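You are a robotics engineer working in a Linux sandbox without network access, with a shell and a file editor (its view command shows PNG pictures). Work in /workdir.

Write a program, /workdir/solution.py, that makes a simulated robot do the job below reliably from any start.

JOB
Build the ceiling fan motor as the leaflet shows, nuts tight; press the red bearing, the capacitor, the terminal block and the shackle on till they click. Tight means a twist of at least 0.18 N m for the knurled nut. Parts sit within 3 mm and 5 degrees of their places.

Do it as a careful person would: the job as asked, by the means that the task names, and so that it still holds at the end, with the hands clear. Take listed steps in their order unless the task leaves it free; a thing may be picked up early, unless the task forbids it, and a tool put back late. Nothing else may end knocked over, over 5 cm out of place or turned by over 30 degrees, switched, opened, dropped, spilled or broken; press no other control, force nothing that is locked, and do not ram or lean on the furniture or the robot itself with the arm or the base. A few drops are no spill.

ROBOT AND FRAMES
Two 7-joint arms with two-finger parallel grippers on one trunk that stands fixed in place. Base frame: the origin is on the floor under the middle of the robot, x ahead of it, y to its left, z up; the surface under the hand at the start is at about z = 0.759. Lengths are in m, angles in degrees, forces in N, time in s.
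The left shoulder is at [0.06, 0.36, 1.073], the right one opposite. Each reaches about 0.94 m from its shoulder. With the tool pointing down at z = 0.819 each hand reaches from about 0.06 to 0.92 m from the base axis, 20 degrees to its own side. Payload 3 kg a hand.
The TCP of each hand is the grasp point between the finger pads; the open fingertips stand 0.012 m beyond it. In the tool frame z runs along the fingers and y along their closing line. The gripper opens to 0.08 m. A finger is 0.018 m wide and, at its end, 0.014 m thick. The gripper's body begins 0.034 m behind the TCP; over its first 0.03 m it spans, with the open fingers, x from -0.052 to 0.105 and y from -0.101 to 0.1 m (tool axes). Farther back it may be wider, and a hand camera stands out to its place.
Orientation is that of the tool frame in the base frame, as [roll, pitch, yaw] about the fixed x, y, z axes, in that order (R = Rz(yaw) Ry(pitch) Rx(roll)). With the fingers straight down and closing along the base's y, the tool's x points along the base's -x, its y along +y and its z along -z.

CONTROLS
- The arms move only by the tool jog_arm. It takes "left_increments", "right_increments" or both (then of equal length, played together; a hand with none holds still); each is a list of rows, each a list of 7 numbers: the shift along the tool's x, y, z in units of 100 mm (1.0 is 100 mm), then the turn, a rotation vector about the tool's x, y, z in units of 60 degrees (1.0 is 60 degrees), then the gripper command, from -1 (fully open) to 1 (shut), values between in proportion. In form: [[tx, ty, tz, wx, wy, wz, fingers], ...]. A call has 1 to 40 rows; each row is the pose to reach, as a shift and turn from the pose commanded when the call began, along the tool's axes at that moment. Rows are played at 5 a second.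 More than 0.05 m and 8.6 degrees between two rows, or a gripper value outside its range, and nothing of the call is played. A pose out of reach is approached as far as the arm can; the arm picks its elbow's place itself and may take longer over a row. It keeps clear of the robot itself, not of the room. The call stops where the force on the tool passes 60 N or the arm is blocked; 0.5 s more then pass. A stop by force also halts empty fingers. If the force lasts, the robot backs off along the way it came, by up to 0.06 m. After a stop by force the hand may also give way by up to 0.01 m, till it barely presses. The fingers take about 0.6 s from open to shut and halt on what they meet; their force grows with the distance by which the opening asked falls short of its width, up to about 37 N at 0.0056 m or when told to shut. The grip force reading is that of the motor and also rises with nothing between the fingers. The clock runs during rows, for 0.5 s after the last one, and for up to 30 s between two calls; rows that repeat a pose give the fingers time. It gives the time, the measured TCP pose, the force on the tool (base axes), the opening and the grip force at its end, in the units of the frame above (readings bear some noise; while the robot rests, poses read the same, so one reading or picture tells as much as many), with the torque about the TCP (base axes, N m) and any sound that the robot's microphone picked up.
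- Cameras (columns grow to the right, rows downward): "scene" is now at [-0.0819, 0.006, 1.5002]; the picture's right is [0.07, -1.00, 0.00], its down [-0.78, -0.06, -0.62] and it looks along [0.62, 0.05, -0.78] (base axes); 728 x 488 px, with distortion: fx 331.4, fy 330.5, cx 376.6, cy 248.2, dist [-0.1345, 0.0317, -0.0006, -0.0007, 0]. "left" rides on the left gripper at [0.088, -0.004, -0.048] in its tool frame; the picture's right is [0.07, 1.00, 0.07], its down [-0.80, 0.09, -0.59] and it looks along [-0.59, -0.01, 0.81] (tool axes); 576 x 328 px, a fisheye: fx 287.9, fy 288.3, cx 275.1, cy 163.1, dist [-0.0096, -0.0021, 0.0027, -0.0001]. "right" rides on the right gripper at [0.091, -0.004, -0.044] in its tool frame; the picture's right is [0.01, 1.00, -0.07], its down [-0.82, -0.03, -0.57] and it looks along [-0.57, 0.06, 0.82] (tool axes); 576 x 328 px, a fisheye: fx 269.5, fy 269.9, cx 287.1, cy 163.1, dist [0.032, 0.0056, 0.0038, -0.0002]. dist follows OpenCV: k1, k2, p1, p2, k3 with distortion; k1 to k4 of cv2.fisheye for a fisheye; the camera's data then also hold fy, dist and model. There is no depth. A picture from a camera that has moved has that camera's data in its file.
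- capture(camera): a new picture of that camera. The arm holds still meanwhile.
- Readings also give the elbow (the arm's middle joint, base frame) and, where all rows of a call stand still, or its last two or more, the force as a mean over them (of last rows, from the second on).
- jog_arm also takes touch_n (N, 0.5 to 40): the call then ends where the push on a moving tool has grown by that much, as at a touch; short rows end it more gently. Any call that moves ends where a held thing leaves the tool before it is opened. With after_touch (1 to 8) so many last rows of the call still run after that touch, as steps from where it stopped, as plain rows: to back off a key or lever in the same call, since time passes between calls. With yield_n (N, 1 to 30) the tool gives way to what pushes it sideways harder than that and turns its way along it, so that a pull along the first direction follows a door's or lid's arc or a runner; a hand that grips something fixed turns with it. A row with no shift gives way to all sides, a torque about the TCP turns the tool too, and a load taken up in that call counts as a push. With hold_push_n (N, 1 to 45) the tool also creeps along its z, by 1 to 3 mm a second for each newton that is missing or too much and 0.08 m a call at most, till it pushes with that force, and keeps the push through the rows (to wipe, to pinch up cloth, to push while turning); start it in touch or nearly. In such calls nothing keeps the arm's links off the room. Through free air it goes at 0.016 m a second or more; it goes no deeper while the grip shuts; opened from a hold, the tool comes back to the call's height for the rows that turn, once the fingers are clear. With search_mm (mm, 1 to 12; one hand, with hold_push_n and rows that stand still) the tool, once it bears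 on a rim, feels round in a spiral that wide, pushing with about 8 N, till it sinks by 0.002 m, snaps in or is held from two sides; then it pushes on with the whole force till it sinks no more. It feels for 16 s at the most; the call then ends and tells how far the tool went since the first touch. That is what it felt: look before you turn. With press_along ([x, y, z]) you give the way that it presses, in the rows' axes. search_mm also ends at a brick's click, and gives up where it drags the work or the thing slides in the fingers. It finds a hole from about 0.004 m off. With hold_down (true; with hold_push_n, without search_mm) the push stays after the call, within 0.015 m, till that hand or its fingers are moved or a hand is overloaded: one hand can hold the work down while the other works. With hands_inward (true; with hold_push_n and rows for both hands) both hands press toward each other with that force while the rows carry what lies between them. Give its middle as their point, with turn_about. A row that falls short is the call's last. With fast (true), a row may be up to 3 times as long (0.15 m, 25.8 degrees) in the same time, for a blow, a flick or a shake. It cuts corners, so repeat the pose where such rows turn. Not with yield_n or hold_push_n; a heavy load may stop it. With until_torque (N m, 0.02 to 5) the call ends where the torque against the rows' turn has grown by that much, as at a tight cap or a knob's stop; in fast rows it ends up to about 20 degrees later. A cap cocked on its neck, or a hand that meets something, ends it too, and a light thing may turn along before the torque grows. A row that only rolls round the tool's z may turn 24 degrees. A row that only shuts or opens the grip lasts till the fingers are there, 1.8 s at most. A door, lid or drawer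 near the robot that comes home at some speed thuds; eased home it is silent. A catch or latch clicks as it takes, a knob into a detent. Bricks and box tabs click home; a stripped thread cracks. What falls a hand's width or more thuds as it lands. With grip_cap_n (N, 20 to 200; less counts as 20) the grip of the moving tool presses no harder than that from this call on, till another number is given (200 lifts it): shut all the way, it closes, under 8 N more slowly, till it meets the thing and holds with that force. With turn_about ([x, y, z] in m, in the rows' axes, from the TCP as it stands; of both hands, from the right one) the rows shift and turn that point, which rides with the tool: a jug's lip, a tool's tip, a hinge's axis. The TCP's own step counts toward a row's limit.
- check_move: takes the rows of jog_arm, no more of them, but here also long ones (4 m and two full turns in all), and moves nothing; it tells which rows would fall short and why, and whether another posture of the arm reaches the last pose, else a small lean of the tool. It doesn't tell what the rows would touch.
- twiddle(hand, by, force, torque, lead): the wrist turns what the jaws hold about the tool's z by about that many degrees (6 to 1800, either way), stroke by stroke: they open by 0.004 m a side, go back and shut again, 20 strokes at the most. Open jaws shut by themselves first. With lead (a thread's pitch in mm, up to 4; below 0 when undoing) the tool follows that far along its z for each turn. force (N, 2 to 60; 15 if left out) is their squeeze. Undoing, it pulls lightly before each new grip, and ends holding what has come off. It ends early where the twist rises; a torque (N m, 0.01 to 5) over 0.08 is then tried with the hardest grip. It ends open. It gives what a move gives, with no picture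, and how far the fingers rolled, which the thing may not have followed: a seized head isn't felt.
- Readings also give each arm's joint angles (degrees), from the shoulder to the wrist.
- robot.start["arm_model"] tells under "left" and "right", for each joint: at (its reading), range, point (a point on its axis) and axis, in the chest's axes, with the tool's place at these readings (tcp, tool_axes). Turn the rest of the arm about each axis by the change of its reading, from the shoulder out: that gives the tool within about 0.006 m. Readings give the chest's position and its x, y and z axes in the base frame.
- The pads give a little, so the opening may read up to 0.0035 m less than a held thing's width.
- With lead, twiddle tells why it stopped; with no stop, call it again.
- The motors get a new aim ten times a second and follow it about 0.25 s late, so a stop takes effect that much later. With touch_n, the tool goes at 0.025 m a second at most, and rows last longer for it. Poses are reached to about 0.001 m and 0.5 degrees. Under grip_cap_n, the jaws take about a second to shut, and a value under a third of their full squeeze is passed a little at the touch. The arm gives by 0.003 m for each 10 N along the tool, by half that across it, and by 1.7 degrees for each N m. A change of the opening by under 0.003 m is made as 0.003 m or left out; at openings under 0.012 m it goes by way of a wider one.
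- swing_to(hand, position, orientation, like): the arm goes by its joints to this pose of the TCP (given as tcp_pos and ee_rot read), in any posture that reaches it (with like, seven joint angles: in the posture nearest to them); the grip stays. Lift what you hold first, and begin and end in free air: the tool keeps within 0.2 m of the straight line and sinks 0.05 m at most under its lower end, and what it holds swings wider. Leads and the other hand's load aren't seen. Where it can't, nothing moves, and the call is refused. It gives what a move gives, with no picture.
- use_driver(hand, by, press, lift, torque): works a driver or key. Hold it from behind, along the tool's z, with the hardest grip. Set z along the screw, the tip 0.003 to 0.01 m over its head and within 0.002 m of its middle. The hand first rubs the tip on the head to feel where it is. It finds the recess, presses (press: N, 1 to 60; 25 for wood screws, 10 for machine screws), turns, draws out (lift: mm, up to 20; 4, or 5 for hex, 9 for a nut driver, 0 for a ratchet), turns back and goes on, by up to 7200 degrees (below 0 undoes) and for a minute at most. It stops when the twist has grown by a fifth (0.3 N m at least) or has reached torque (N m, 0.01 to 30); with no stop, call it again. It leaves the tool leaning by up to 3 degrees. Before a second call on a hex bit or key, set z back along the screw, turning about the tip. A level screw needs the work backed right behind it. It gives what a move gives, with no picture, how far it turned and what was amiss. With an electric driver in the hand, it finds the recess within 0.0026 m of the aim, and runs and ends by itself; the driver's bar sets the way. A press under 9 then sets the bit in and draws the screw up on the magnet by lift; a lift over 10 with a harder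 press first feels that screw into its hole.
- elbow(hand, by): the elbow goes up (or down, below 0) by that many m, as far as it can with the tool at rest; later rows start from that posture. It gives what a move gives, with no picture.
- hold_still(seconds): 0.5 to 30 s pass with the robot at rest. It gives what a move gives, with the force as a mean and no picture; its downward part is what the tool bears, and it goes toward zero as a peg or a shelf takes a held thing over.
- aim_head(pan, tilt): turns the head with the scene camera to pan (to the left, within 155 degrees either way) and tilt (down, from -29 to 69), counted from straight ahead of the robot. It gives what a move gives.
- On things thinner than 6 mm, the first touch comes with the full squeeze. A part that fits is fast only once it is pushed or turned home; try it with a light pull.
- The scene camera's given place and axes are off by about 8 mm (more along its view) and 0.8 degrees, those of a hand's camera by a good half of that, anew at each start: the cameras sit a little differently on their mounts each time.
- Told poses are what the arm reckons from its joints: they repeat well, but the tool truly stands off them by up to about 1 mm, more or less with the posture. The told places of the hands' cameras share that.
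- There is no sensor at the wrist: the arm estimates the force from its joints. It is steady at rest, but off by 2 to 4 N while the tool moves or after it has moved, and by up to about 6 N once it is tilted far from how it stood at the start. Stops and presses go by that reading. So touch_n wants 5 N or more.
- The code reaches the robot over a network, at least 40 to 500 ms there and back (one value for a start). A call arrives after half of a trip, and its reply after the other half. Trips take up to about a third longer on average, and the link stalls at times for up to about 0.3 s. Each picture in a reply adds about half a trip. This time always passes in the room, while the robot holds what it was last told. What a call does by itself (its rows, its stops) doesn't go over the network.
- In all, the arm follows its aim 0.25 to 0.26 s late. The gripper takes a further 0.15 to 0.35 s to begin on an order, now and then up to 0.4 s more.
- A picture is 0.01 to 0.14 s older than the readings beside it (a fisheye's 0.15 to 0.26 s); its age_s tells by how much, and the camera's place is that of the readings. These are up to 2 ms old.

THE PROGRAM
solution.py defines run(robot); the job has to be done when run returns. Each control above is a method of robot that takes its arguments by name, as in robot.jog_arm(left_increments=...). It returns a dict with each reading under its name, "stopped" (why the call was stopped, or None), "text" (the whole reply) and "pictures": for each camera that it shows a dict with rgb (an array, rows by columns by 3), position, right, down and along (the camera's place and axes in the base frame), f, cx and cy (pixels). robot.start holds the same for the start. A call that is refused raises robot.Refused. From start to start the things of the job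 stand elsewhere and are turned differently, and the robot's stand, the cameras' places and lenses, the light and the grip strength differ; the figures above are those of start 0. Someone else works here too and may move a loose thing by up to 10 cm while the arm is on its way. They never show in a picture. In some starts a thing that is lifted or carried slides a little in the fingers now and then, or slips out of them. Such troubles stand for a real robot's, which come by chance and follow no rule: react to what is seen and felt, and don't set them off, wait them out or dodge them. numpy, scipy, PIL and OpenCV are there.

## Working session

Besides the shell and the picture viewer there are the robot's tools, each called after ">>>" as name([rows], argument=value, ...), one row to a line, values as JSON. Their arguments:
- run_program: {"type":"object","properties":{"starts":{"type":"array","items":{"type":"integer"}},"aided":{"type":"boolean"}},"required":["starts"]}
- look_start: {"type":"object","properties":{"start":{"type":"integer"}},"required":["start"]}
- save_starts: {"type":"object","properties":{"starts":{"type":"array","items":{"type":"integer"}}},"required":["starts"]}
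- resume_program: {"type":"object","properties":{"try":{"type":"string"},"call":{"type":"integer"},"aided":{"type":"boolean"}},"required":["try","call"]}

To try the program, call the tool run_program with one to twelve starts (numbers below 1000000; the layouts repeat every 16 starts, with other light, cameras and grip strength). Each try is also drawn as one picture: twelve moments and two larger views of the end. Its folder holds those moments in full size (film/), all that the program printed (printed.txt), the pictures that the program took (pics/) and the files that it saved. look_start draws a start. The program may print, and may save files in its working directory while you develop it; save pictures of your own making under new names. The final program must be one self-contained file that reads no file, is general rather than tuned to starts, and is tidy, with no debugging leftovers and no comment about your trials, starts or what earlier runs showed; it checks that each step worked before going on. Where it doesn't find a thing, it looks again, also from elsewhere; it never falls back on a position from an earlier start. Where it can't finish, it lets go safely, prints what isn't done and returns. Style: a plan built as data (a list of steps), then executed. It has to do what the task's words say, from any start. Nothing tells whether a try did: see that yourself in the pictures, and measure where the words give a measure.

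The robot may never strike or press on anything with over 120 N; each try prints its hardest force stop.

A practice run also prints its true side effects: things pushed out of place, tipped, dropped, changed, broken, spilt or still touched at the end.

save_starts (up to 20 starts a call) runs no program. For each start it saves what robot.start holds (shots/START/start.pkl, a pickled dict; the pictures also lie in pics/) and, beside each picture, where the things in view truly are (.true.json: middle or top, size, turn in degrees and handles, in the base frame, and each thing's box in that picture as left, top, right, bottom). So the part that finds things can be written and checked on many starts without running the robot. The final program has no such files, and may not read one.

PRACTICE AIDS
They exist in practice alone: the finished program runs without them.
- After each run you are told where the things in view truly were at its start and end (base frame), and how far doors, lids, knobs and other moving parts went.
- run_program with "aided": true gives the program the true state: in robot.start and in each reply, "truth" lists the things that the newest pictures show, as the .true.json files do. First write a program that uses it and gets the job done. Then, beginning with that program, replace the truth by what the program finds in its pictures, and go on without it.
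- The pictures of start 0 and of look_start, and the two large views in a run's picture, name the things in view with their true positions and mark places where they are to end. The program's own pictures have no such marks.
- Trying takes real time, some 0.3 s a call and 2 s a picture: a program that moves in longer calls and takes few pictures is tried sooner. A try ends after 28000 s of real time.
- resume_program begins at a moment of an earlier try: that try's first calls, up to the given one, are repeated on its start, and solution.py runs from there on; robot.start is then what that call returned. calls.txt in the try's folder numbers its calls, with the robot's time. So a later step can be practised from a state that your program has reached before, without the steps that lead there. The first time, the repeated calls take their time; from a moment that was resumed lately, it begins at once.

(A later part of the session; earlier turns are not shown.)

>>> run_program(starts=[17,18,21,22,24,25,28], aided=true)

```text
start 17: the program ran to its end; ended at 524 s after 378 calls; force stops 0; side effects: none; picture: runs/039_start17/film.png
truly, at the start (base frame, m): rotor ring middle [0.698, -0.165, 0.777], turned -92.0 degrees; rewound stator middle [0.696, -0.336, 0.829], turned -92.0 degrees; brass spacer middle [0.577, -0.224, 0.774], turned -92.0 degrees; blue sealed bearing middle [0.578, -0.169, 0.774], turned -92.0 degrees; upper motor cover middle [0.59, 0.433, 0.788], turned -87.0 degrees; red fibre washer middle [0.681, 0.268, 0.779], turned -178.0 degrees; red fibre washer middle [0.688, 0.225, 0.779], turned -171.0 degrees; red fibre washer middle [0.637, 0.265, 0.779], turned -178.0 degrees; red fibre washer middle [0.635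, 0.223, 0.779], turned -22.0 degrees; black nylon collar middle [0.469, -0.348, 0.776], turned -173.0 degrees; capacitor carrier middle [0.505, -0.162, 0.787], turned -92.0 degrees; red sealed bearing middle [0.58, -0.109, 0.774], turned -92.0 degrees; knurled nut middle [0.456, 0.184, 0.771], turned -115.0 degrees; knurled nut middle [0.584, 0.214, 0.781], turned 22.0 degrees; knurled nut middle [0.583, 0.273, 0.781], turned -131.0 degrees; knurled nut middle [0.518, 0.203, 0.781], turned 24.0 degrees
truly, at the end (base frame, m): rotor ring middle [0.698, -0.165, 0.777], turned -92.0 degrees; rewound stator middle [0.696, -0.336, 0.829], turned -92.0 degrees; brass spacer middle [0.577, -0.224, 0.774], turned -92.0 degrees; blue sealed bearing middle [0.578, -0.169, 0.774], turned -92.0 degrees; upper motor cover middle [0.591, 0.433, 0.788], turned -87.0 degrees; red fibre washer middle [0.517, 0.307, 0.77], turned -140.0 degrees; red fibre washer middle [0.513, 0.252, 0.77], turned 130.0 degrees; red fibre washer middle [0.658, 0.289, 0.77], turned 175.0 degrees; red fibre washer middle [0.515, 0.202, 0.776], turned -135.0 degrees; black nylon collar middle [0.469, -0.348, 0.776], turned -173.0 degrees; capacitor carrier middle [0.505, -0.162, 0.787], turned -92.0 degrees; red sealed bearing middle [0.58, -0.109, 0.774], turned -92.0 degrees; knurled nut middle [0.456, 0.184, 0.771], turned -115.0 degrees; knurled nut middle [0.585, 0.214, 0.781], turned 22.0 degrees; knurled nut middle [0.583, 0.273, 0.781], turned -131.0 degrees; knurled nut middle [0.532, 0.206, 0.78], turned 52.0 degrees
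The motor is built.
sounds | notes ['192:SLID 0.74 (0.0 0.0 0.5) 0.00 0.71', '206:missing nut [np.float64(0.16662227593330', '322:missing washer [np.float64(0.08850984530'] | maxF 23 pics 78 cpu 81

start 18: the program ran to its end; ended at 478 s after 295 calls; force stops 0; side effects: none; picture: runs/039_start18/film.png
truly, at the start (base frame, m): rotor ring middle [0.644, -0.184, 0.776], turned -86.0 degrees; rewound stator middle [0.658, -0.355, 0.828], turned -86.0 degrees; brass spacer middle [0.528, -0.255, 0.773], turned -86.0 degrees; blue sealed bearing middle [0.525, -0.2, 0.773], turned -86.0 degrees; upper motor cover middle [0.479, 0.397, 0.787], turned 138.0 degrees; red fibre washer middle [0.578, 0.251, 0.777], turned 27.0 degrees; red fibre washer middle [0.59, 0.204, 0.777], turned 157.0 degrees; red fibre washer middle [0.535, 0.247, 0.777], turned -175.0 degrees; red fibre washer middle [0.539, 0.202, 0.777], turned -175.0 degrees; black nylon collar middle [0.446, -0.351, 0.775], turned -88.0 degrees; capacitor carrier middle [0.451, -0.2, 0.786], turned -86.0 degrees; red sealed bearing middle [0.521, -0.14, 0.773], turned -86.0 degrees; knurled nut middle [0.475, 0.215, 0.779], turned 100.0 degrees; knurled nut middle [0.377, 0.045, 0.77], turned -76.0 degrees; knurled nut middle [0.413, 0.23, 0.779], turned -124.0 degrees; knurled nut middle [0.393, 0.178, 0.779], turned 98.0 degrees
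truly, at the end (base frame, m): rotor ring middle [0.644, -0.184, 0.776], turned -86.0 degrees; rewound stator middle [0.658, -0.355, 0.828], turned -86.0 degrees; brass spacer middle [0.528, -0.255, 0.773], turned -86.0 degrees; blue sealed bearing middle [0.525, -0.2, 0.773], turned -86.0 degrees; upper motor cover middle [0.48, 0.398, 0.787], turned 139.0 degrees; red fibre washer middle [0.581, 0.253, 0.777], turned 27.0 degrees; red fibre washer middle [0.512, 0.178, 0.769], turned 145.0 degrees; red fibre washer middle [0.533, 0.251, 0.777], turned -173.0 degrees; red fibre washer middle [0.565, 0.194, 0.769], turned 178.0 degrees; black nylon collar middle [0.446, -0.351, 0.775], turned -88.0 degrees; capacitor carrier middle [0.451, -0.2, 0.786], turned -86.0 degrees; red sealed bearing middle [0.521, -0.14, 0.773], turned -86.0 degrees; knurled nut middle [0.477, 0.216, 0.779], turned 100.0 degrees; knurled nut middle [0.377, 0.045, 0.77], turned -76.0 degrees; knurled nut middle [0.415, 0.231, 0.779], turned -123.0 degrees; knurled nut middle [0.396, 0.178, 0.779], turned 99.0 degrees
The motor is built.
sounds | notes ['234:missing washer [np.float64(0.05991607464', '251:SLID 0.56 (1.2 0.0 4.6) -13.37 0.49', '266:missing washer [np.float64(0.07668743531'] | maxF 12 pics 67 cpu 94

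start 21: the program ran to its end; ended at 346 s after 247 calls; force stops 1, the hardest at 448 N; side effects: pusher was pushed out of place; picture: runs/039_start21/film.png
truly, at the start (base frame, m): rotor ring middle [0.674, -0.283, 0.768], turned -90.0 degrees; rewound stator middle [0.676, -0.454, 0.82], turned -90.0 degrees; brass spacer middle [0.554, -0.345, 0.765], turned -90.0 degrees; blue sealed bearing middle [0.554, -0.29, 0.765], turned -90.0 degrees; upper motor cover middle [0.547, 0.272, 0.778], turned 56.0 degrees; red fibre washer middle [0.657, 0.14, 0.768], turned -166.0 degrees; red fibre washer middle [0.657, 0.094, 0.768], turned -166.0 degrees; red fibre washer middle [0.604, 0.136, 0.768], turned -173.0 degrees; red fibre washer middle [0.615, 0.093, 0.768], turned -3.0 degrees; black nylon collar middle [0.498, -0.508, 0.767], turned -103.0 degrees; capacitor carrier middle [0.481, -0.285, 0.778], turned -90.0 degrees; red sealed bearing middle [0.554, -0.23, 0.765], turned -90.0 degrees; knurled nut middle [0.538, 0.129, 0.771], turned -110.0 degrees; knurled nut middle [0.431, 0.051, 0.762], turned 91.0 degrees; knurled nut middle [0.425, 0.13, 0.762], turned 76.0 degrees; knurled nut middle [0.427, -0.033, 0.762], turned 93.0 degrees
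truly, at the end (base frame, m): 
The motor is built.
sounds | notes ['177:SLID 0.46 (-0.1 0.0 8.5) 0.00 0.33', '192:missing washer [np.float64(0.01685274131', '218:SLID 0.22 (-1.0 0.0 3.9) 0.00 -0.04'] | maxF 8 pics 63 cpu 75

start 22: the program ran to its end; ended at 240 s after 173 calls; force stops 0; side effects: pusher was pushed out of place; picture: runs/039_start22/film.png
truly, at the start (base frame, m): rotor ring middle [0.56, -0.182, 0.774], turned -85.0 degrees; rewound stator middle [0.579, -0.352, 0.826], turned -85.0 degrees; brass spacer middle [0.447, -0.256, 0.772], turned -85.0 degrees; blue sealed bearing middle [0.442, -0.202, 0.771], turned -85.0 degrees; upper motor cover middle [0.343, 0.379, 0.785], turned 120.0 degrees; red fibre washer middle [0.484, 0.224, 0.775], turned 166.0 degrees; red fibre washer middle [0.49, 0.178, 0.775], turned -13.0 degrees; red fibre washer middle [0.444, 0.218, 0.775], turned -175.0 degrees; red fibre washer middle [0.45, 0.171, 0.775], turned 17.0 degrees; black nylon collar middle [0.327, -0.316, 0.771], turned 7.0 degrees; capacitor carrier middle [0.368, -0.204, 0.785], turned -85.0 degrees; red sealed bearing middle [0.436, -0.142, 0.771], turned -85.0 degrees; knurled nut middle [0.27, 0.22, 0.769], turned 117.0 degrees; knurled nut middle [0.368, 0.239, 0.778], turned 91.0 degrees; knurled nut middle [0.288, 0.026, 0.769], turned 180.0 degrees; knurled nut middle [0.312, 0.171, 0.778], turned -163.0 degrees
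truly, at the end (base frame, m): rotor ring middle [0.56, -0.182, 0.774], turned -85.0 degrees; rewound stator middle [0.579, -0.352, 0.826], turned -85.0 degrees; brass spacer middle [0.447, -0.256, 0.772], turned -85.0 degrees; blue sealed bearing middle [0.442, -0.202, 0.771], turned -85.0 degrees; upper motor cover middle [0.343, 0.379, 0.785], turned 120.0 degrees; red fibre washer middle [0.484, 0.224, 0.775], turned 166.0 degrees; red fibre washer middle [0.49, 0.178, 0.775], turned -13.0 degrees; red fibre washer middle [0.444, 0.218, 0.775], turned -175.0 degrees; red fibre washer middle [0.45, 0.171, 0.775], turned 17.0 degrees; black nylon collar middle [0.327, -0.316, 0.771], turned 7.0 degrees; capacitor carrier middle [0.368, -0.204, 0.785], turned -85.0 degrees; red sealed bearing middle [0.436, -0.142, 0.771], turned -85.0 degrees; knurled nut middle [0.27, 0.22, 0.769], turned 117.0 degrees; knurled nut middle [0.368, 0.239, 0.778], turned 91.0 degrees; knurled nut middle [0.288, 0.026, 0.769], turned 180.0 degrees; knurled nut middle [0.312, 0.171, 0.778], turned -163.0 degrees
The motor is built.
sounds | notes [] | maxF 4 pics 53 cpu 73

start 24: the program ran to its end; ended at 324 s after 188 calls; force stops 0; side effects: none; picture: runs/039_start24/film.png
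truly, at the start (base frame, m): rotor ring middle [0.549, -0.151, 0.771], turned -91.0 degrees; rewound stator middle [0.551, -0.322, 0.823], turned -91.0 degrees; brass spacer middle [0.429, -0.213, 0.768], turned -91.0 degrees; blue sealed bearing middle [0.429, -0.158, 0.768], turned -91.0 degrees; upper motor cover middle [0.447, 0.432, 0.782], turned -113.0 degrees; red fibre washer middle [0.521, 0.258, 0.772], turned 173.0 degrees; red fibre washer middle [0.516, 0.211, 0.772], turned -171.0 degrees; red fibre washer middle [0.479, 0.26, 0.772], turned 173.0 degrees; red fibre washer middle [0.475, 0.22, 0.772], turned 2.0 degrees; black nylon collar middle [0.313, -0.292, 0.77], turned -11.0 degrees; capacitor carrier middle [0.356, -0.153, 0.781], turned -91.0 degrees; red sealed bearing middle [0.43, -0.098, 0.768], turned -91.0 degrees; knurled nut middle [0.307, 0.215, 0.765], turned 98.0 degrees; knurled nut middle [0.384, 0.224, 0.774], turned -155.0 degrees; knurled nut middle [0.299, 0.098, 0.765], turned -27.0 degrees; knurled nut middle [0.341, 0.211, 0.774], turned -11.0 degrees
truly, at the end (base frame, m): rotor ring middle [0.549, -0.151, 0.771], turned -91.0 degrees; rewound stator middle [0.551, -0.322, 0.823], turned -91.0 degrees; brass spacer middle [0.429, -0.213, 0.768], turned -91.0 degrees; blue sealed bearing middle [0.429, -0.158, 0.768], turned -91.0 degrees; upper motor cover middle [0.447, 0.432, 0.782], turned -113.0 degrees; red fibre washer middle [0.521, 0.258, 0.772], turned 173.0 degrees; red fibre washer middle [0.516, 0.211, 0.772], turned -171.0 degrees; red fibre washer middle [0.479, 0.26, 0.772], turned 173.0 degrees; red fibre washer middle [0.475, 0.22, 0.772], turned 2.0 degrees; black nylon collar middle [0.313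, -0.292, 0.77], turned -11.0 degrees; capacitor carrier middle [0.356, -0.153, 0.781], turned -91.0 degrees; red sealed bearing middle [0.43, -0.098, 0.768], turned -91.0 degrees; knurled nut middle [0.307, 0.215, 0.765], turned 98.0 degrees; knurled nut middle [0.384, 0.224, 0.774], turned -155.0 degrees; knurled nut middle [0.299, 0.098, 0.765], turned -27.0 degrees; knurled nut middle [0.341, 0.211, 0.774], turned -11.0 degrees
The motor is built.
sounds | notes [] | maxF 3 pics 53 cpu 73

start 25: the program ran to its end; ended at 445 s after 274 calls; force stops 0; side effects: none; picture: runs/039_start25/film.png
truly, at the start (base frame, m): rotor ring middle [0.598, -0.232, 0.785], turned -96.0 degrees; rewound stator middle [0.584, -0.403, 0.837], turned -96.0 degrees; brass spacer middle [0.472, -0.283, 0.783], turned -96.0 degrees; blue sealed bearing middle [0.478, -0.228, 0.782], turned -96.0 degrees; upper motor cover middle [0.56, 0.339, 0.797], turned -144.0 degrees; red fibre washer middle [0.626, 0.172, 0.787], turned 141.0 degrees; red fibre washer middle [0.614, 0.126, 0.787], turned 145.0 degrees; red fibre washer middle [0.576, 0.178, 0.787], turned -177.0 degrees; red fibre washer middle [0.572, 0.133, 0.787], turned -179.0 degrees; black nylon collar middle [0.449, -0.461, 0.784], turned 114.0 degrees; capacitor carrier middle [0.406, -0.216, 0.796], turned -96.0 degrees; red sealed bearing middle [0.484, -0.168, 0.782], turned -96.0 degrees; knurled nut middle [0.519, 0.196, 0.789], turned -10.0 degrees; knurled nut middle [0.502, 0.143, 0.789], turned -22.0 degrees; knurled nut middle [0.424, 0.225, 0.789], turned 74.0 degrees; knurled nut middle [0.379, 0.049, 0.78], turned 178.0 degrees
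truly, at the end (base frame, m): rotor ring middle [0.598, -0.232, 0.785], turned -96.0 degrees; rewound stator middle [0.584, -0.403, 0.837], turned -96.0 degrees; brass spacer middle [0.472, -0.283, 0.783], turned -96.0 degrees; blue sealed bearing middle [0.478, -0.228, 0.782], turned -96.0 degrees; upper motor cover middle [0.56, 0.339, 0.797], turned -144.0 degrees; red fibre washer middle [0.626, 0.172, 0.787], turned 142.0 degrees; red fibre washer middle [0.614, 0.126, 0.787], turned 145.0 degrees; red fibre washer middle [0.567, 0.16, 0.779], turned -171.0 degrees; red fibre washer middle [0.448, 0.173, 0.779], turned -175.0 degrees; black nylon collar middle [0.449, -0.461, 0.784], turned 114.0 degrees; capacitor carrier middle [0.406, -0.216, 0.796], turned -96.0 degrees; red sealed bearing middle [0.484, -0.168, 0.782], turned -96.0 degrees; knurled nut middle [0.519, 0.196, 0.789], turned -10.0 degrees; knurled nut middle [0.502, 0.143, 0.789], turned -22.0 degrees; knurled nut middle [0.424, 0.225, 0.789], turned 74.0 degrees; knurled nut middle [0.379, 0.049, 0.78], turned 178.0 degrees
The motor is built.
sounds | notes ['180:missing nut [np.float64(0.15230951413632', '188:missing nut [np.float64(0.08220951445621', '212:SLID 0.78 (0.0 0.0 0.5) 0.00 0.74', '226:missing washer [np.float64(0.04391371409', '259:missing nut [np.float64(0.01819795625019'] | maxF 6 pics 63 cpu 85

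start 28: the program ran to its end; ended at 481 s after 303 calls; force stops 0; side effects: pusher was pushed out of place; picture: runs/039_start28/film.png
truly, at the start (base frame, m): rotor ring middle [0.54, -0.201, 0.784], turned -91.0 degrees; rewound stator middle [0.541, -0.372, 0.836], turned -91.0 degrees; brass spacer middle [0.419, -0.263, 0.782], turned -91.0 degrees; blue sealed bearing middle [0.42, -0.208, 0.781], turned -91.0 degrees; upper motor cover middle [0.406, 0.404, 0.795], turned -130.0 degrees; red fibre washer middle [0.526, 0.232, 0.785], turned 29.0 degrees; red fibre washer middle [0.526, 0.184, 0.785], turned 179.0 degrees; red fibre washer middle [0.475, 0.231, 0.785], turned 179.0 degrees; red fibre washer middle [0.476, 0.184, 0.785], turned -170.0 degrees; black nylon collar middle [0.371, -0.465, 0.779], turned -165.0 degrees; capacitor carrier middle [0.347, -0.202, 0.795], turned -91.0 degrees; red sealed bearing middle [0.421, -0.148, 0.781], turned -91.0 degrees; knurled nut middle [0.4, 0.25, 0.788], turned 72.0 degrees; knurled nut middle [0.418, 0.175, 0.788], turned 77.0 degrees; knurled nut middle [0.303, 0.172, 0.788], turned -74.0 degrees; knurled nut middle [0.342, 0.257, 0.788], turned 53.0 degrees
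truly, at the end (base frame, m): rotor ring middle [0.54, -0.201, 0.784], turned -91.0 degrees; rewound stator middle [0.541, -0.372, 0.836], turned -91.0 degrees; brass spacer middle [0.419, -0.263, 0.782], turned -91.0 degrees; blue sealed bearing middle [0.42, -0.208, 0.781], turned -91.0 degrees; upper motor cover middle [0.406, 0.404, 0.795], turned -130.0 degrees; red fibre washer middle [0.526, 0.232, 0.785], turned 29.0 degrees; red fibre washer middle [0.503, 0.286, 0.777], turned 82.0 degrees; red fibre washer middle [0.466, 0.242, 0.781], turned -178.0 degrees; red fibre washer middle [0.491, 0.181, 0.783], turned -172.0 degrees; black nylon collar middle [0.371, -0.465, 0.779], turned -165.0 degrees; capacitor carrier middle [0.347, -0.202, 0.795], turned -91.0 degrees; red sealed bearing middle [0.421, -0.148, 0.781], turned -91.0 degrees; knurled nut middle [0.4, 0.25, 0.788], turned 72.0 degrees; knurled nut middle [0.418, 0.175, 0.788], turned 77.0 degrees; knurled nut middle [0.303, 0.172, 0.788], turned -74.0 degrees; knurled nut middle [0.342, 0.257, 0.788], turned 53.0 degrees
The motor is built.
sounds | notes ['94:NOTE swing off (-1.5 -0.1 1.3 0.2 0.0 0.', '145:missing nut [np.float64(0.15015978393145', '229:missing nut [np.float64(0.16290552142953', '268:missing washer [np.float64(0.04074757105', '295:missing nut [np.float64(0.16002256445435'] | maxF 38 pics 69 cpu 82
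```

```bash
cd /workdir; ls; ls src; wc -l src/*.py; ls -d runs/* 2>/dev/null | tail -20; cat sec.sh; cat lg.sh; cat cs.sh; cat d.sh; cat build.sh
```

```text
all.py
build.sh
cal0.py
cs.sh
d.sh
dat.py
data
dims.py
e1.py
e2.py
e3.py
ed.py
exp
f.sh
final.py
geo.py
items.pkl
lg.sh
lib.py
lp.py
meas0.py
mont.py
pics
prep.py
pv.py
runs
sec.sh
shots
solution.py
src
start0
t1.py
t10.py
t11.py
t12.py
t13.py
t14.py
t2.py
t20.py
t21.py
t22.py
t23.py
t24.py
t25.py
t26.py
t27.py
t3.py
t30.py
t31.py
t32.py
t33.py
t34.py
t35.py
t36.py
t37.py
t4.py
t40.py
t41.py
t42.py
t43.py
t44.py
t45.py
t46.py
t5.py
t6.py
t7.py
t8.py
t9.py
v
v0.pkl
v1.pkl
wb.py
x.sh
zoom.py
a_head.py
b_model.py
b_parts.py
base0.py
c_picture.py
d_vision.py
d_wide.py
dev.py
e_arm.py
f_bench.py
g_grasp.py
h_shop.py
i_hold.py
j_steps.py
m_plan.py
survey.py
   118 src/a_head.py
   219 src/b_model.py
    60 src/b_parts.py
    26 src/base0.py
   184 src/c_picture.py
   100 src/d_vision.py
   118 src/d_wide.py
   115 src/dev.py
   206 src/e_arm.py
   254 src/f_bench.py
   145 src/g_grasp.py
   214 src/h_shop.py
   128 src/i_hold.py
   329 src/j_steps.py
    64 src/m_plan.py
    33 src/survey.py
  2313 total
runs/037_start9
runs/038_start16
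runs/038_start17
runs/038_start18
runs/038_start19
runs/038_start21
runs/038_start22
runs/038_start23
runs/038_start24
runs/038_start25
runs/038_start28
runs/038_start29
runs/038_start30
runs/039_start17
runs/039_start18
runs/039_start21
runs/039_start22
runs/039_start24
runs/039_start25
runs/039_start28
# sec.sh run fromstep [lines]: compact log after a step
W=${W:-150} sh /workdir/lg.sh $1 | awk "/==== done $2 /{f=1;next} f" | grep -vE "hover|looks| at \(|in hand|guide |  *motor 0" | sed 's/ q \[\[.*//; s/TRUE d/T/; s/terminal //; s/ change.*//' | awk '{k=$4; if(k=="lower"||k=="press"){n++; if(n>3){last=$0; next}} else {if(n>3) print "  ..." n " " last; n=0} print}' | head -${3:-40}
# lg.sh [run] : compact log
r=${1:-$(ls runs | tail -1)}; grep -v "  stopped stopped in row.*changed by as much" /workdir/runs/$r/log.txt | sed 's/  */ /g' | cut -c1-${W:-170}
# cs.sh run step starts...: one line per start of what happened in that step
r=$1; n=$2; shift; shift
for s in "$@"; do echo -n "$s: "; awk "/==== done $((n-1)) /{f=1;next} /==== done $n /{f=0} f" /workdir/runs/${r}_start$s/log.txt | awk '$4=="at"{printf "L%s,%s,%s ", $5,$6,$7} $4=="press"{printf "%.0f@%.0f ", $5,$6} $4=="inspect"{printf "I%s(z%s t%.0f y%.0f ", $5,$9,$11,$13} $4=="TROUBLE"{printf "!! "} $4=="plan"{printf "P "} $4=="~"{printf "%s ",substr($6,1,4)} $4=="SLID"{printf "slid "}' | cut -c1-${W:-400}; echo; done | grep .
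# usage: d.sh [stop] [run n]   (dev build; with run n prints the call to resume from)
cd /workdir; ./build.sh; cp lib.py solution.py
echo "CONF['stop']=${1:-None}" >> solution.py
if [ -n "$2" ]; then echo "CONF['resume']=('$2',$3)" >> solution.py
t=$(grep "==== done $3 " runs/$2/log.txt | awk '{print $1}'); e=$(tail -1 runs/$2/log.txt | awk '{print $1}'); c=$(tail -1 runs/$2/calls.txt | awk '{print $1}')
grep -q " END " runs/$2/log.txt && t=$((t+c-e))
echo "CONF['call']=$t" >> solution.py; echo resume at $t; fi
cd /workdir; cat src/a_head.py src/b_model.py src/b_parts.py src/c_picture.py src/d_*.py src/e_arm.py src/[f-m]_*.py > all.py; cat all.py src/dev.py > lib.py; grep -v '# DEV' all.py > final.py
```

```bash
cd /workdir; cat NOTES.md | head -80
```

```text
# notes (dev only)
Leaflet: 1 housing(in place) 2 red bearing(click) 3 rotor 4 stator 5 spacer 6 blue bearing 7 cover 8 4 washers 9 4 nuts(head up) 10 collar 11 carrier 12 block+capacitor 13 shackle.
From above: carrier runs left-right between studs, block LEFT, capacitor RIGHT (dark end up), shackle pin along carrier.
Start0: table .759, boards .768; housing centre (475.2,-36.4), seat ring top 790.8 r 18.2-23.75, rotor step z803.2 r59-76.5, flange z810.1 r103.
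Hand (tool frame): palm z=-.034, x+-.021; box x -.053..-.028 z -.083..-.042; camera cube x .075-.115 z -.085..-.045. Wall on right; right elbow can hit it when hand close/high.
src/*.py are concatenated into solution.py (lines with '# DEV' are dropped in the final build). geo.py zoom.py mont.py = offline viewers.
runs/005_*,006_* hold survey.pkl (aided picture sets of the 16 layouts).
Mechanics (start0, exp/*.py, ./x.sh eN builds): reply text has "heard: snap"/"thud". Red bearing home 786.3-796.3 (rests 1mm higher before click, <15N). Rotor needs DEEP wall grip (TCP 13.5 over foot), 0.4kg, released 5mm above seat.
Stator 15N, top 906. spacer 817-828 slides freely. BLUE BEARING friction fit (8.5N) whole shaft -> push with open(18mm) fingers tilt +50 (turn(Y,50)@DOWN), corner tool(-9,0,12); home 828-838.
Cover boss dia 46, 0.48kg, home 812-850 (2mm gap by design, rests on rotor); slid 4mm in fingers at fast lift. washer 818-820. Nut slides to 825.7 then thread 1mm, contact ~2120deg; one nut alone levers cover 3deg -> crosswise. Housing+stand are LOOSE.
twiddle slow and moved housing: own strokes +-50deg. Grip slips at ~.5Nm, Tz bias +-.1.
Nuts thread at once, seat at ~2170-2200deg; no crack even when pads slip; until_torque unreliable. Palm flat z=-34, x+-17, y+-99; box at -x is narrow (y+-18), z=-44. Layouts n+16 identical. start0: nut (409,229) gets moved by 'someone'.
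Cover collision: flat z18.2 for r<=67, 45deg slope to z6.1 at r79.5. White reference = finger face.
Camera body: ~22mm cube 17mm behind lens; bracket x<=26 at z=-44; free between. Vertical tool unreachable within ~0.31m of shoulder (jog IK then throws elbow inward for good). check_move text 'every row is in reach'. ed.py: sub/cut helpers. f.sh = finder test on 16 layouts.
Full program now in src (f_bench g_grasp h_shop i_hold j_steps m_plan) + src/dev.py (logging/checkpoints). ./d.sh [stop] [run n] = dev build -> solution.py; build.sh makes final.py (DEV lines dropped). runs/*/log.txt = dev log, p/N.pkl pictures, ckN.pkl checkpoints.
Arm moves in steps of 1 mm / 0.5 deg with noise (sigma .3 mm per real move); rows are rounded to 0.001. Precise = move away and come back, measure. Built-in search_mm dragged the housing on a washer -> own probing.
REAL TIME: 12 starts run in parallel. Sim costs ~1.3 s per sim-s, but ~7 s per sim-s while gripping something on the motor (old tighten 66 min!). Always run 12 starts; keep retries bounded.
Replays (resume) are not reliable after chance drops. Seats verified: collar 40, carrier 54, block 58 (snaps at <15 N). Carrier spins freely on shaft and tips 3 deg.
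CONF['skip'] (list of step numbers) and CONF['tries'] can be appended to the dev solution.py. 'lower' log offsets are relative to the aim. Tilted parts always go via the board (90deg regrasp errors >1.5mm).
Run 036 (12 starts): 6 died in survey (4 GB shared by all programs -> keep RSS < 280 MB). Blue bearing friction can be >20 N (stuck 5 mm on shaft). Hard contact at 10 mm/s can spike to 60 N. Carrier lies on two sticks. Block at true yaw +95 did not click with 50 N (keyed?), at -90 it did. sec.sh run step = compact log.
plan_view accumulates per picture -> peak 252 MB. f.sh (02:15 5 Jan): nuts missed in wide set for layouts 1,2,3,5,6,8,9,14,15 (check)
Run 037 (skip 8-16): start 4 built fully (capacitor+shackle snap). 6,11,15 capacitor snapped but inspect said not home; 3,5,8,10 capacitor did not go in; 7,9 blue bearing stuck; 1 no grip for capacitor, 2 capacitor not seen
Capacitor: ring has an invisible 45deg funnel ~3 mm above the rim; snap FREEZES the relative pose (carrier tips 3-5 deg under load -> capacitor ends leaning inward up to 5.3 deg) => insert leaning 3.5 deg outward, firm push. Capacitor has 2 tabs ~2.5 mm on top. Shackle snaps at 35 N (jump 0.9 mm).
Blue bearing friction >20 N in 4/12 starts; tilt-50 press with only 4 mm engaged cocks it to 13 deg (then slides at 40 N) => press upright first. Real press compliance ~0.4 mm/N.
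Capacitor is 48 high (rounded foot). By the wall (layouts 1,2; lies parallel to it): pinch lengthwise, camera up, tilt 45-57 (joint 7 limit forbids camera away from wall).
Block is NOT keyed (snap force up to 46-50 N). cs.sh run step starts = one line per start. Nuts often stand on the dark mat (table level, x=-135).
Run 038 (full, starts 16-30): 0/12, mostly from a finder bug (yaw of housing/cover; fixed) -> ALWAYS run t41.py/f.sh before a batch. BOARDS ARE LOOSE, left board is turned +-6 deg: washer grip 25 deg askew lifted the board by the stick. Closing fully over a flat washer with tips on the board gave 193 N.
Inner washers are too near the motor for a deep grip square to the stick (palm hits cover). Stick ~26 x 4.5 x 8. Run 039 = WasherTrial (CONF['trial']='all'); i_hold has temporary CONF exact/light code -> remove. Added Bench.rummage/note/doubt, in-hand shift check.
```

```bash
cd /workdir; cat src/dev.py; tail -5 solution.py
```

```text
import os, pickle, time, sys, io, traceback
FINDS = {}
STATE = dict(calls=0, t=0, pics=0, notes=[], sounds=[], maxf=0)
CONF = dict(resume=None, stop=None)
def log(*a):
    def f(v):
        if isinstance(v, np.ndarray): return "(" + " ".join("%.1f" % x for x in v.ravel() * 1000) + ")"
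        if isinstance(v, (float, np.floating)): return "%.2f" % v
        return str(v)
    line = "%4d %4.0f p%d " % (STATE["calls"], STATE["t"], STATE["pics"]) + " ".join(f(v) for v in a)
    if a[0] in ("SLID", "searched", "missing", "check_move", "motor not seen", "NOTE"): STATE["notes"].append(str(STATE["calls"]) + ":" + " ".join(f(v) for v in a)[:40])
    if os.getcwd() != "/workdir":
        with open("log.txt", "a") as o: o.write(line + "\n")
    elif os.environ.get("V"): print(line)
def truth(shape, pose):
    t = STATE.get("truth")
    if not t: return ""
    t = t["things"] if isinstance(t, dict) else t
    m = pose.apply(shape.middle); t = [x for x in t if shape.name.split()[-1] == x["name"].split()[-1] and "centre" in x]
    if not t: return "TRUE none"
    x = min(t, key=lambda x: np.linalg.norm(x["centre"] - m))
    return "TRUE d%s yaw %s tilt %s z %s" % (((x["centre"] - m) / MM).round(1).tolist(), x.get("yaw"), x.get("tilt"), x.get("foot_top_z"))
def log_reply(arm):
    r = arm.reply; STATE["t"] = r["t"]; STATE["maxf"] = max(STATE["maxf"], np.linalg.norm(arm.force))
    h = [l for l in r["text"].splitlines() if "heard" in l]
    if h: STATE["sounds"].append("%d:%s" % (STATE["calls"], h[0][7:30])); log("  ~", h)
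    if arm.stopped and "touch" not in arm.stopped: log("  stopped", arm.stopped, arm.pose.pos, arm.force * MM)
def log_picture(arm, picture, data):
    STATE["pics"] += 1
    os.makedirs("p", exist_ok=True)
    d = {k: v for k, v in data.items() if k != "rgb"}
    pickle.dump((d, (arm.mount_error.pos, arm.mount_error.rot), (arm.pose.pos, arm.pose.rot), arm.gap, picture.white, arm.side, STATE["calls"], cv2.imencode(".jpg", picture.rgb, [1, 97, cv2.IMWRITE_JPEG_SAMPLING_FACTOR, 0x111111])[1].tobytes()), open("p/%d.pkl" % STATE["pics"], "wb"))
def log_trouble(step, trouble):
    log("TROUBLE", step.name, trouble, [f.name for f in traceback.extract_tb(trouble.__traceback__)])
SHAPES = {s.name: s for s in (HOUSING, *KIT, *PROPS.values())}
CLASSES = {k: v for k, v in list(globals().items()) if isinstance(v, type) and v.__module__ == Pose.__module__}
class P_(pickle.Pickler):
    def persistent_id(self, o):
        if isinstance(o, Shape): return ("s", o.name)
        if isinstance(o, type) and CLASSES.get(o.__name__) is o: return ("c", o.__name__)
        if o is STATE.get("robot", 0): return ("r", 0)
class U_(pickle.Unpickler):
    def persistent_load(self, i): return SHAPES[i[1]] if i[0] == "s" else CLASSES[i[1]] if i[0] == "c" else STATE.get("robot")
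def checkpoint(shop, plan):
    n = len(make_plan()) - len(plan)
    log("==== done", n, make_plan()[n - 1].name, "q", [a.angles.round().astype(int).tolist() for a in shop.arms])
    with open("ck%d.pkl" % n, "wb") as o: P_(o).dump((shop, STATE["calls"]))
    if CONF["stop"] == n: del plan[:]
class WasherTrial:
    name = "washer trial"
    def do(self, shop):
        bench = shop.bench
        seed = int(bench.frame.pos[0] * 1e5)
        for k in range(10):
            part = [p for p in bench.parts if p.shape is WASHER][k % 4]
            try:
                pictures = shop.examine(part)
                flat = bench.frame.local(part.pose.pos)[2] < -38 * MM
                h = (-0.2, 0.2, 0.6, 1.0)[(k + seed) % 4]
                CONF["light"], CONF["exact"] = bool((seed // 4 + k // 2) % 2), not flat
                if flat: GRASPS[WASHER] = pinches(18, 0.8, (0,) if k % 2 or k > 7 else (15, -15), depth=1)
                else:
                    GRASPS[WASHER] = [replace(g, grounded=False) for g in pinches(18, h, (0,), depth=1, yaws=(-70, -90, -110, 70, 90, 110))]
                    bench.parts = [p for p in bench.parts if p.shape.name != "stick" or np.linalg.norm(p.pose.pos - part.pose.pos) > 0.01]
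                WASHER.spins = [Pose(rot=turn(Z, yaw)) for yaw in range(0, 360, 10 if flat else 360)]
                spot = bench.free_spot(part)
                transfer = plan_transfer(bench, shop.arms, part, [Pose(spot, turn(Z, y)) for y in (0, 60, -60)], 8 * MM, [])
                if not transfer: log("TRIAL no plan", k); continue
                what = "flat pitch %.0f" % (180 - transfer.grasp.tool.tilt) if flat else "stick h %.1f" % h
                what += " light" if CONF["light"] else " hard"
                log("TRIAL", what, "tilt", part.pose.tilt, truth(WASHER, part.pose))
                hold = Hold(shop, part, transfer); hold.take(pictures)
                hold.carry(transfer.goal.shifted(0.05 * Z) @ transfer.spin); hold.check(hold.arm.look())
                gap = hold.arm.gap
                hold.put_down(transfer.goal @ transfer.spin)
                log("RESULT ok", what, gap / MM)
            except Trouble as t: log("RESULT failed", locals().get("what"), t)
def restore(shop, plan):
    t = STATE["robot"].start.get("truth")
    t = t["things"] if isinstance(t, dict) else t or []
    if CONF.get("trial") == "all": return shop, [plan[0], WasherTrial()]
    for xy in CONF.get("trial", ()):
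        if any(x["name"] == "rotor ring" and np.linalg.norm(np.array(x["centre"][:2]) - xy) < 0.003 for x in t): return shop, [plan[0], WasherTrial()]
    for k in CONF.get("skip", ()): plan[k - 1].do = lambda shop: None
    if CONF["resume"]:
        name, n = CONF["resume"]
        fresh = shop
        shop, calls = U_(open("/workdir/runs/%s/ck%d.pkl" % (name, n), "rb")).load()
        for a, b in zip([shop, *shop.arms], [fresh, *fresh.arms]): a.__dict__ = {**b.__dict__, **a.__dict__}
        for a, b in zip(shop.arms, fresh.arms): a.body = b.body
        STATE["calls"] += CONF.get("call", calls)
        for p in shop.bench.known(): p.pose = Pose(p.pose.pos, Rotation.from_matrix(p.pose.rot).as_matrix())
        for a in shop.arms: a._read(STATE["robot"].start)
        return shop, plan[n:]
    return shop, plan
def summary(shop):
    log("END", [(p.shape.name, (p.middle * 1000).round(1).tolist()) for p in shop.bench.fitted()][:1])
    print("sounds", *STATE["sounds"], "| notes", STATE["notes"][:12], "| maxF %.0f pics %d cpu %.0f" % (STATE["maxf"], STATE["pics"], time.process_time()))
class Counting:
    def __init__(self, robot): self._r = robot
    def __getattr__(self, k):
        v = getattr(self._r, k)
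        if k in ("start", "Refused"): return v
        def call(*a, **kw):
            STATE["calls"] += 1
            r = v(*a, **kw)
            if r.get("truth"): STATE["truth"] = r["truth"]
            return r
        return call
_run = run
def run(robot):
    STATE["robot"] = Counting(robot)
    _run(STATE["robot"])
def run(robot):
    STATE["robot"] = Counting(robot)
    _run(STATE["robot"])
CONF['stop']=None
CONF['trial']='all'; CONF['tries']=1
```

```bash
cd /workdir; for s in 17 18 21 22 24 25 28; do echo "== $s"; grep -E "TRIAL|RESULT" runs/039_start$s/log.txt | sed 's/  */ /g' | cut -c1-130 | head -50; done
```

```text
== 17
 112 163 p34 TRIAL stick h 0.6 light tilt 0.00 TRUE d[-0.1, 0.3, 1.2] yaw -178.0 tilt 0 z [0.778, 0.78]
 138 197 p37 RESULT ok stick h 0.6 light 17.00
 147 209 p39 TRIAL stick h 1.0 light tilt 0.00 TRUE d[0.3, 0.4, 1.2] yaw -171.0 tilt 0 z [0.778, 0.78]
 167 235 p42 RESULT ok stick h 1.0 light 16.20
 174 244 p44 TRIAL stick h -0.2 hard tilt 0.00 TRUE d[-0.2, -0.2, 1.2] yaw -178.0 tilt 0 z [0.778, 0.78]
 199 278 p47 RESULT ok stick h -0.2 hard 15.70
 206 286 p49 TRIAL stick h 0.2 hard tilt 0.00 TRUE d[0.1, -0.3, 1.2] yaw -22.0 tilt 0 z [0.778, 0.78]
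 231 320 p52 RESULT ok stick h 0.2 hard 15.70
 237 327 p54 TRIAL flat pitch 15 light tilt 0.00 TRUE d[-0.5, -0.9, 0.2] yaw -174.0 tilt 0 z [0.769, 0.771]
 256 354 p57 RESULT ok flat pitch 15 light 15.80
 264 363 p59 TRIAL flat pitch 0 light tilt 0.00 TRUE d[0.1, -1.0, 0.2] yaw 179.0 tilt 0 z [0.769, 0.771]
 283 394 p62 RESULT ok flat pitch 0 light 16.80
 291 404 p64 TRIAL flat pitch 15 hard tilt 0.00 TRUE d[0.2, 0.2, 0.2] yaw 175.0 tilt 0 z [0.769, 0.771]
 299 416 p65 RESULT failed flat pitch 15 hard the fingers missed the washer
 307 425 p67 TRIAL stick h 0.2 hard tilt 0.00 TRUE d[-0.7, -0.3, 0.1] yaw -4.0 tilt 0 z [0.792, 0.794]
 315 438 p68 RESULT failed stick h 0.2 hard the fingers missed the washer
 322 446 p70 TRIAL flat pitch 0 light tilt 0.00 TRUE d[-0.7, -0.7, 0.2] yaw -151.0 tilt 0 z [0.769, 0.771]
 340 473 p73 RESULT ok flat pitch 0 light 16.20
 348 481 p75 TRIAL flat pitch 0 light tilt 0.00 TRUE d[-0.4, 0.1, 0.2] yaw 119.0 tilt 0 z [0.769, 0.771]
 368 511 p78 RESULT ok flat pitch 0 light 16.20
== 18
 118 194 p35 TRIAL stick h 0.2 light tilt 0.00 TRUE d[-0.5, -0.5, -1.4] yaw 157.0 tilt 0 z [0.776, 0.778]
 139 229 p38 RESULT ok stick h 0.2 light 16.00
 147 241 p40 TRIAL no plan 1
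 153 251 p42 TRIAL stick h 1.0 hard tilt 0.00 TRUE d[0.2, 0.7, -0.1] yaw -175.0 tilt 0 z [0.776, 0.778]
 167 275 p43 RESULT failed stick h 1.0 hard the fingers missed the washer
 175 286 p45 TRIAL stick h -0.2 hard tilt 0.00 TRUE d[-0.1, -0.7, -1.4] yaw -175.0 tilt 0 z [0.776, 0.778]
 194 316 p48 RESULT ok stick h -0.2 hard 15.80
 202 327 p50 TRIAL flat pitch 15 light tilt 0.00 TRUE d[-0.1, 0.3, -1.3] yaw 134.0 tilt 0 z [0.768, 0.77]
 220 358 p53 RESULT ok flat pitch 15 light 16.00
 228 369 p55 TRIAL no plan 5
 234 380 p57 TRIAL stick h 1.0 hard tilt 0.00 TRUE d[-0.0, 0.0, -0.1] yaw -177.0 tilt 0 z [0.776, 0.778]
 258 419 p60 RESULT ok stick h 1.0 hard 14.50
 266 430 p62 TRIAL flat pitch 0 hard tilt 0.00 TRUE d[-0.8, -0.2, -0.1] yaw 178.0 tilt 0 z [0.768, 0.77]
 273 444 p63 RESULT failed flat pitch 0 hard the fingers missed the washer
 281 455 p65 TRIAL no plan 8
 287 465 p67 TRIAL no plan 9
== 21
 121 177 p36 TRIAL no plan 0
 128 186 p38 TRIAL no plan 1
 135 195 p40 TRIAL stick h -0.2 hard tilt 0.00 TRUE d[0.6, -1.1, -0.6] yaw -3.0 tilt 0 z [0.767, 0.769]
 155 223 p43 RESULT ok stick h -0.2 hard 15.40
 163 232 p45 TRIAL stick h 0.2 hard tilt 0.00 TRUE d[1.0, -1.4, -0.6] yaw -173.0 tilt 0 z [0.767, 0.769]
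 184 260 p48 RESULT ok stick h 0.2 hard 14.90
 192 272 p50 TRIAL no plan 4
 199 281 p52 TRIAL no plan 5
 206 292 p54 TRIAL flat pitch 15 hard tilt 0.00 TRUE d[0.5, -1.3, -0.6] yaw -2.0 tilt 0 z [0.759, 0.761]
 218 308 p57 RESULT failed flat pitch 15 hard the washer has shifted in the fingers
 224 316 p59 TRIAL no plan 7
 231 326 p61 TRIAL no plan 8
 238 334 p63 TRIAL no plan 9
== 22
 111 165 p35 TRIAL no plan 0
 117 172 p37 TRIAL no plan 1
 123 179 p39 TRIAL no plan 2
 129 186 p41 TRIAL no plan 3
 135 193 p43 TRIAL no plan 4
 141 200 p45 TRIAL no plan 5
 147 207 p47 TRIAL no plan 6
 153 216 p49 TRIAL no plan 7
 159 222 p51 TRIAL no plan 8
 165 229 p53 TRIAL no plan 9
== 24
 115 199 p35 TRIAL no plan 0
 123 214 p37 TRIAL no plan 1
 130 225 p39 TRIAL no plan 2
 136 234 p41 TRIAL no plan 3
 143 247 p43 TRIAL no plan 4
 151 262 p45 TRIAL no plan 5
 158 274 p47 TRIAL no plan 6
 164 282 p49 TRIAL no plan 7
 171 294 p51 TRIAL no plan 8
 179 309 p53 TRIAL no plan 9
== 25
 112 182 p35 TRIAL no plan 0
 119 193 p37 TRIAL no plan 1
 125 201 p39 TRIAL stick h -0.2 light tilt 0.00 TRUE d[-0.5, 0.0, 1.4] yaw -177.0 tilt 0 z [0.786, 0.788]
 134 217 p40 RESULT failed stick h -0.2 light the fingers missed the washer
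 144 233 p42 TRIAL stick h 0.2 light tilt 0.00 TRUE d[0.5, -0.0, -0.0] yaw -179.0 tilt 0 z [0.786, 0.788]
 170 273 p45 RESULT ok stick h 0.2 light 16.60
 180 292 p47 TRIAL no plan 4
 188 305 p49 TRIAL no plan 5
 195 315 p51 TRIAL stick h -0.2 light tilt 0.00 TRUE d[0.0, -0.6, 0.0] yaw -177.0 tilt 0 z [0.786, 0.788]
 219 352 p54 RESULT ok stick h -0.2 light 16.80
 226 361 p56 TRIAL flat pitch 0 light tilt 0.00 TRUE d[-0.6, -0.2, 1.4] yaw -174.0 tilt 0 z [0.778, 0.78]
 248 399 p59 RESULT ok flat pitch 0 light 16.10
 259 420 p61 TRIAL no plan 8
 266 432 p63 TRIAL no plan 9
== 28
 118 196 p35 TRIAL stick h -0.2 light tilt 0.00 TRUE d[0.4, 0.3, -0.3] yaw 179.0 tilt 0 z [0.784, 0.786]
 137 224 p38 RESULT ok stick h -0.2 light 17.10
 145 236 p40 TRIAL no plan 1
 151 245 p42 TRIAL stick h 0.6 hard tilt 0.00 TRUE d[0.5, 0.1, -0.3] yaw 179.0 tilt 0 z [0.784, 0.786]
 172 279 p45 RESULT ok stick h 0.6 hard 15.40
 182 294 p47 TRIAL stick h 1.0 hard tilt 0.00 TRUE d[0.1, -0.0, -0.3] yaw -170.0 tilt 0 z [0.784, 0.786]
 195 314 p48 RESULT failed stick h 1.0 hard the fingers missed the washer
 204 326 p50 TRIAL flat pitch 15 light tilt 0.00 TRUE d[-0.7, 0.2, -0.3] yaw 180.0 tilt 0 z [0.776, 0.778]
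 219 353 p53 RESULT failed flat pitch 15 light the left arm did not get through (None)
 229 368 p55 TRIAL no plan 5
 235 378 p57 TRIAL no plan 6
 242 389 p59 TRIAL stick h 1.0 hard tilt 0.00 TRUE d[-0.1, -0.2, -0.3] yaw 177.0 tilt 0 z [0.784, 0.786]
 261 414 p62 RESULT ok stick h 1.0 hard 15.40
 268 423 p64 TRIAL flat pitch 0 light tilt 0.00 TRUE d[0.0, -0.2, -0.3] yaw 78.0 tilt 0 z [0.776, 0.778]
 287 454 p67 RESULT ok flat pitch 0 light 16.10
 295 467 p69 TRIAL no plan 9
```

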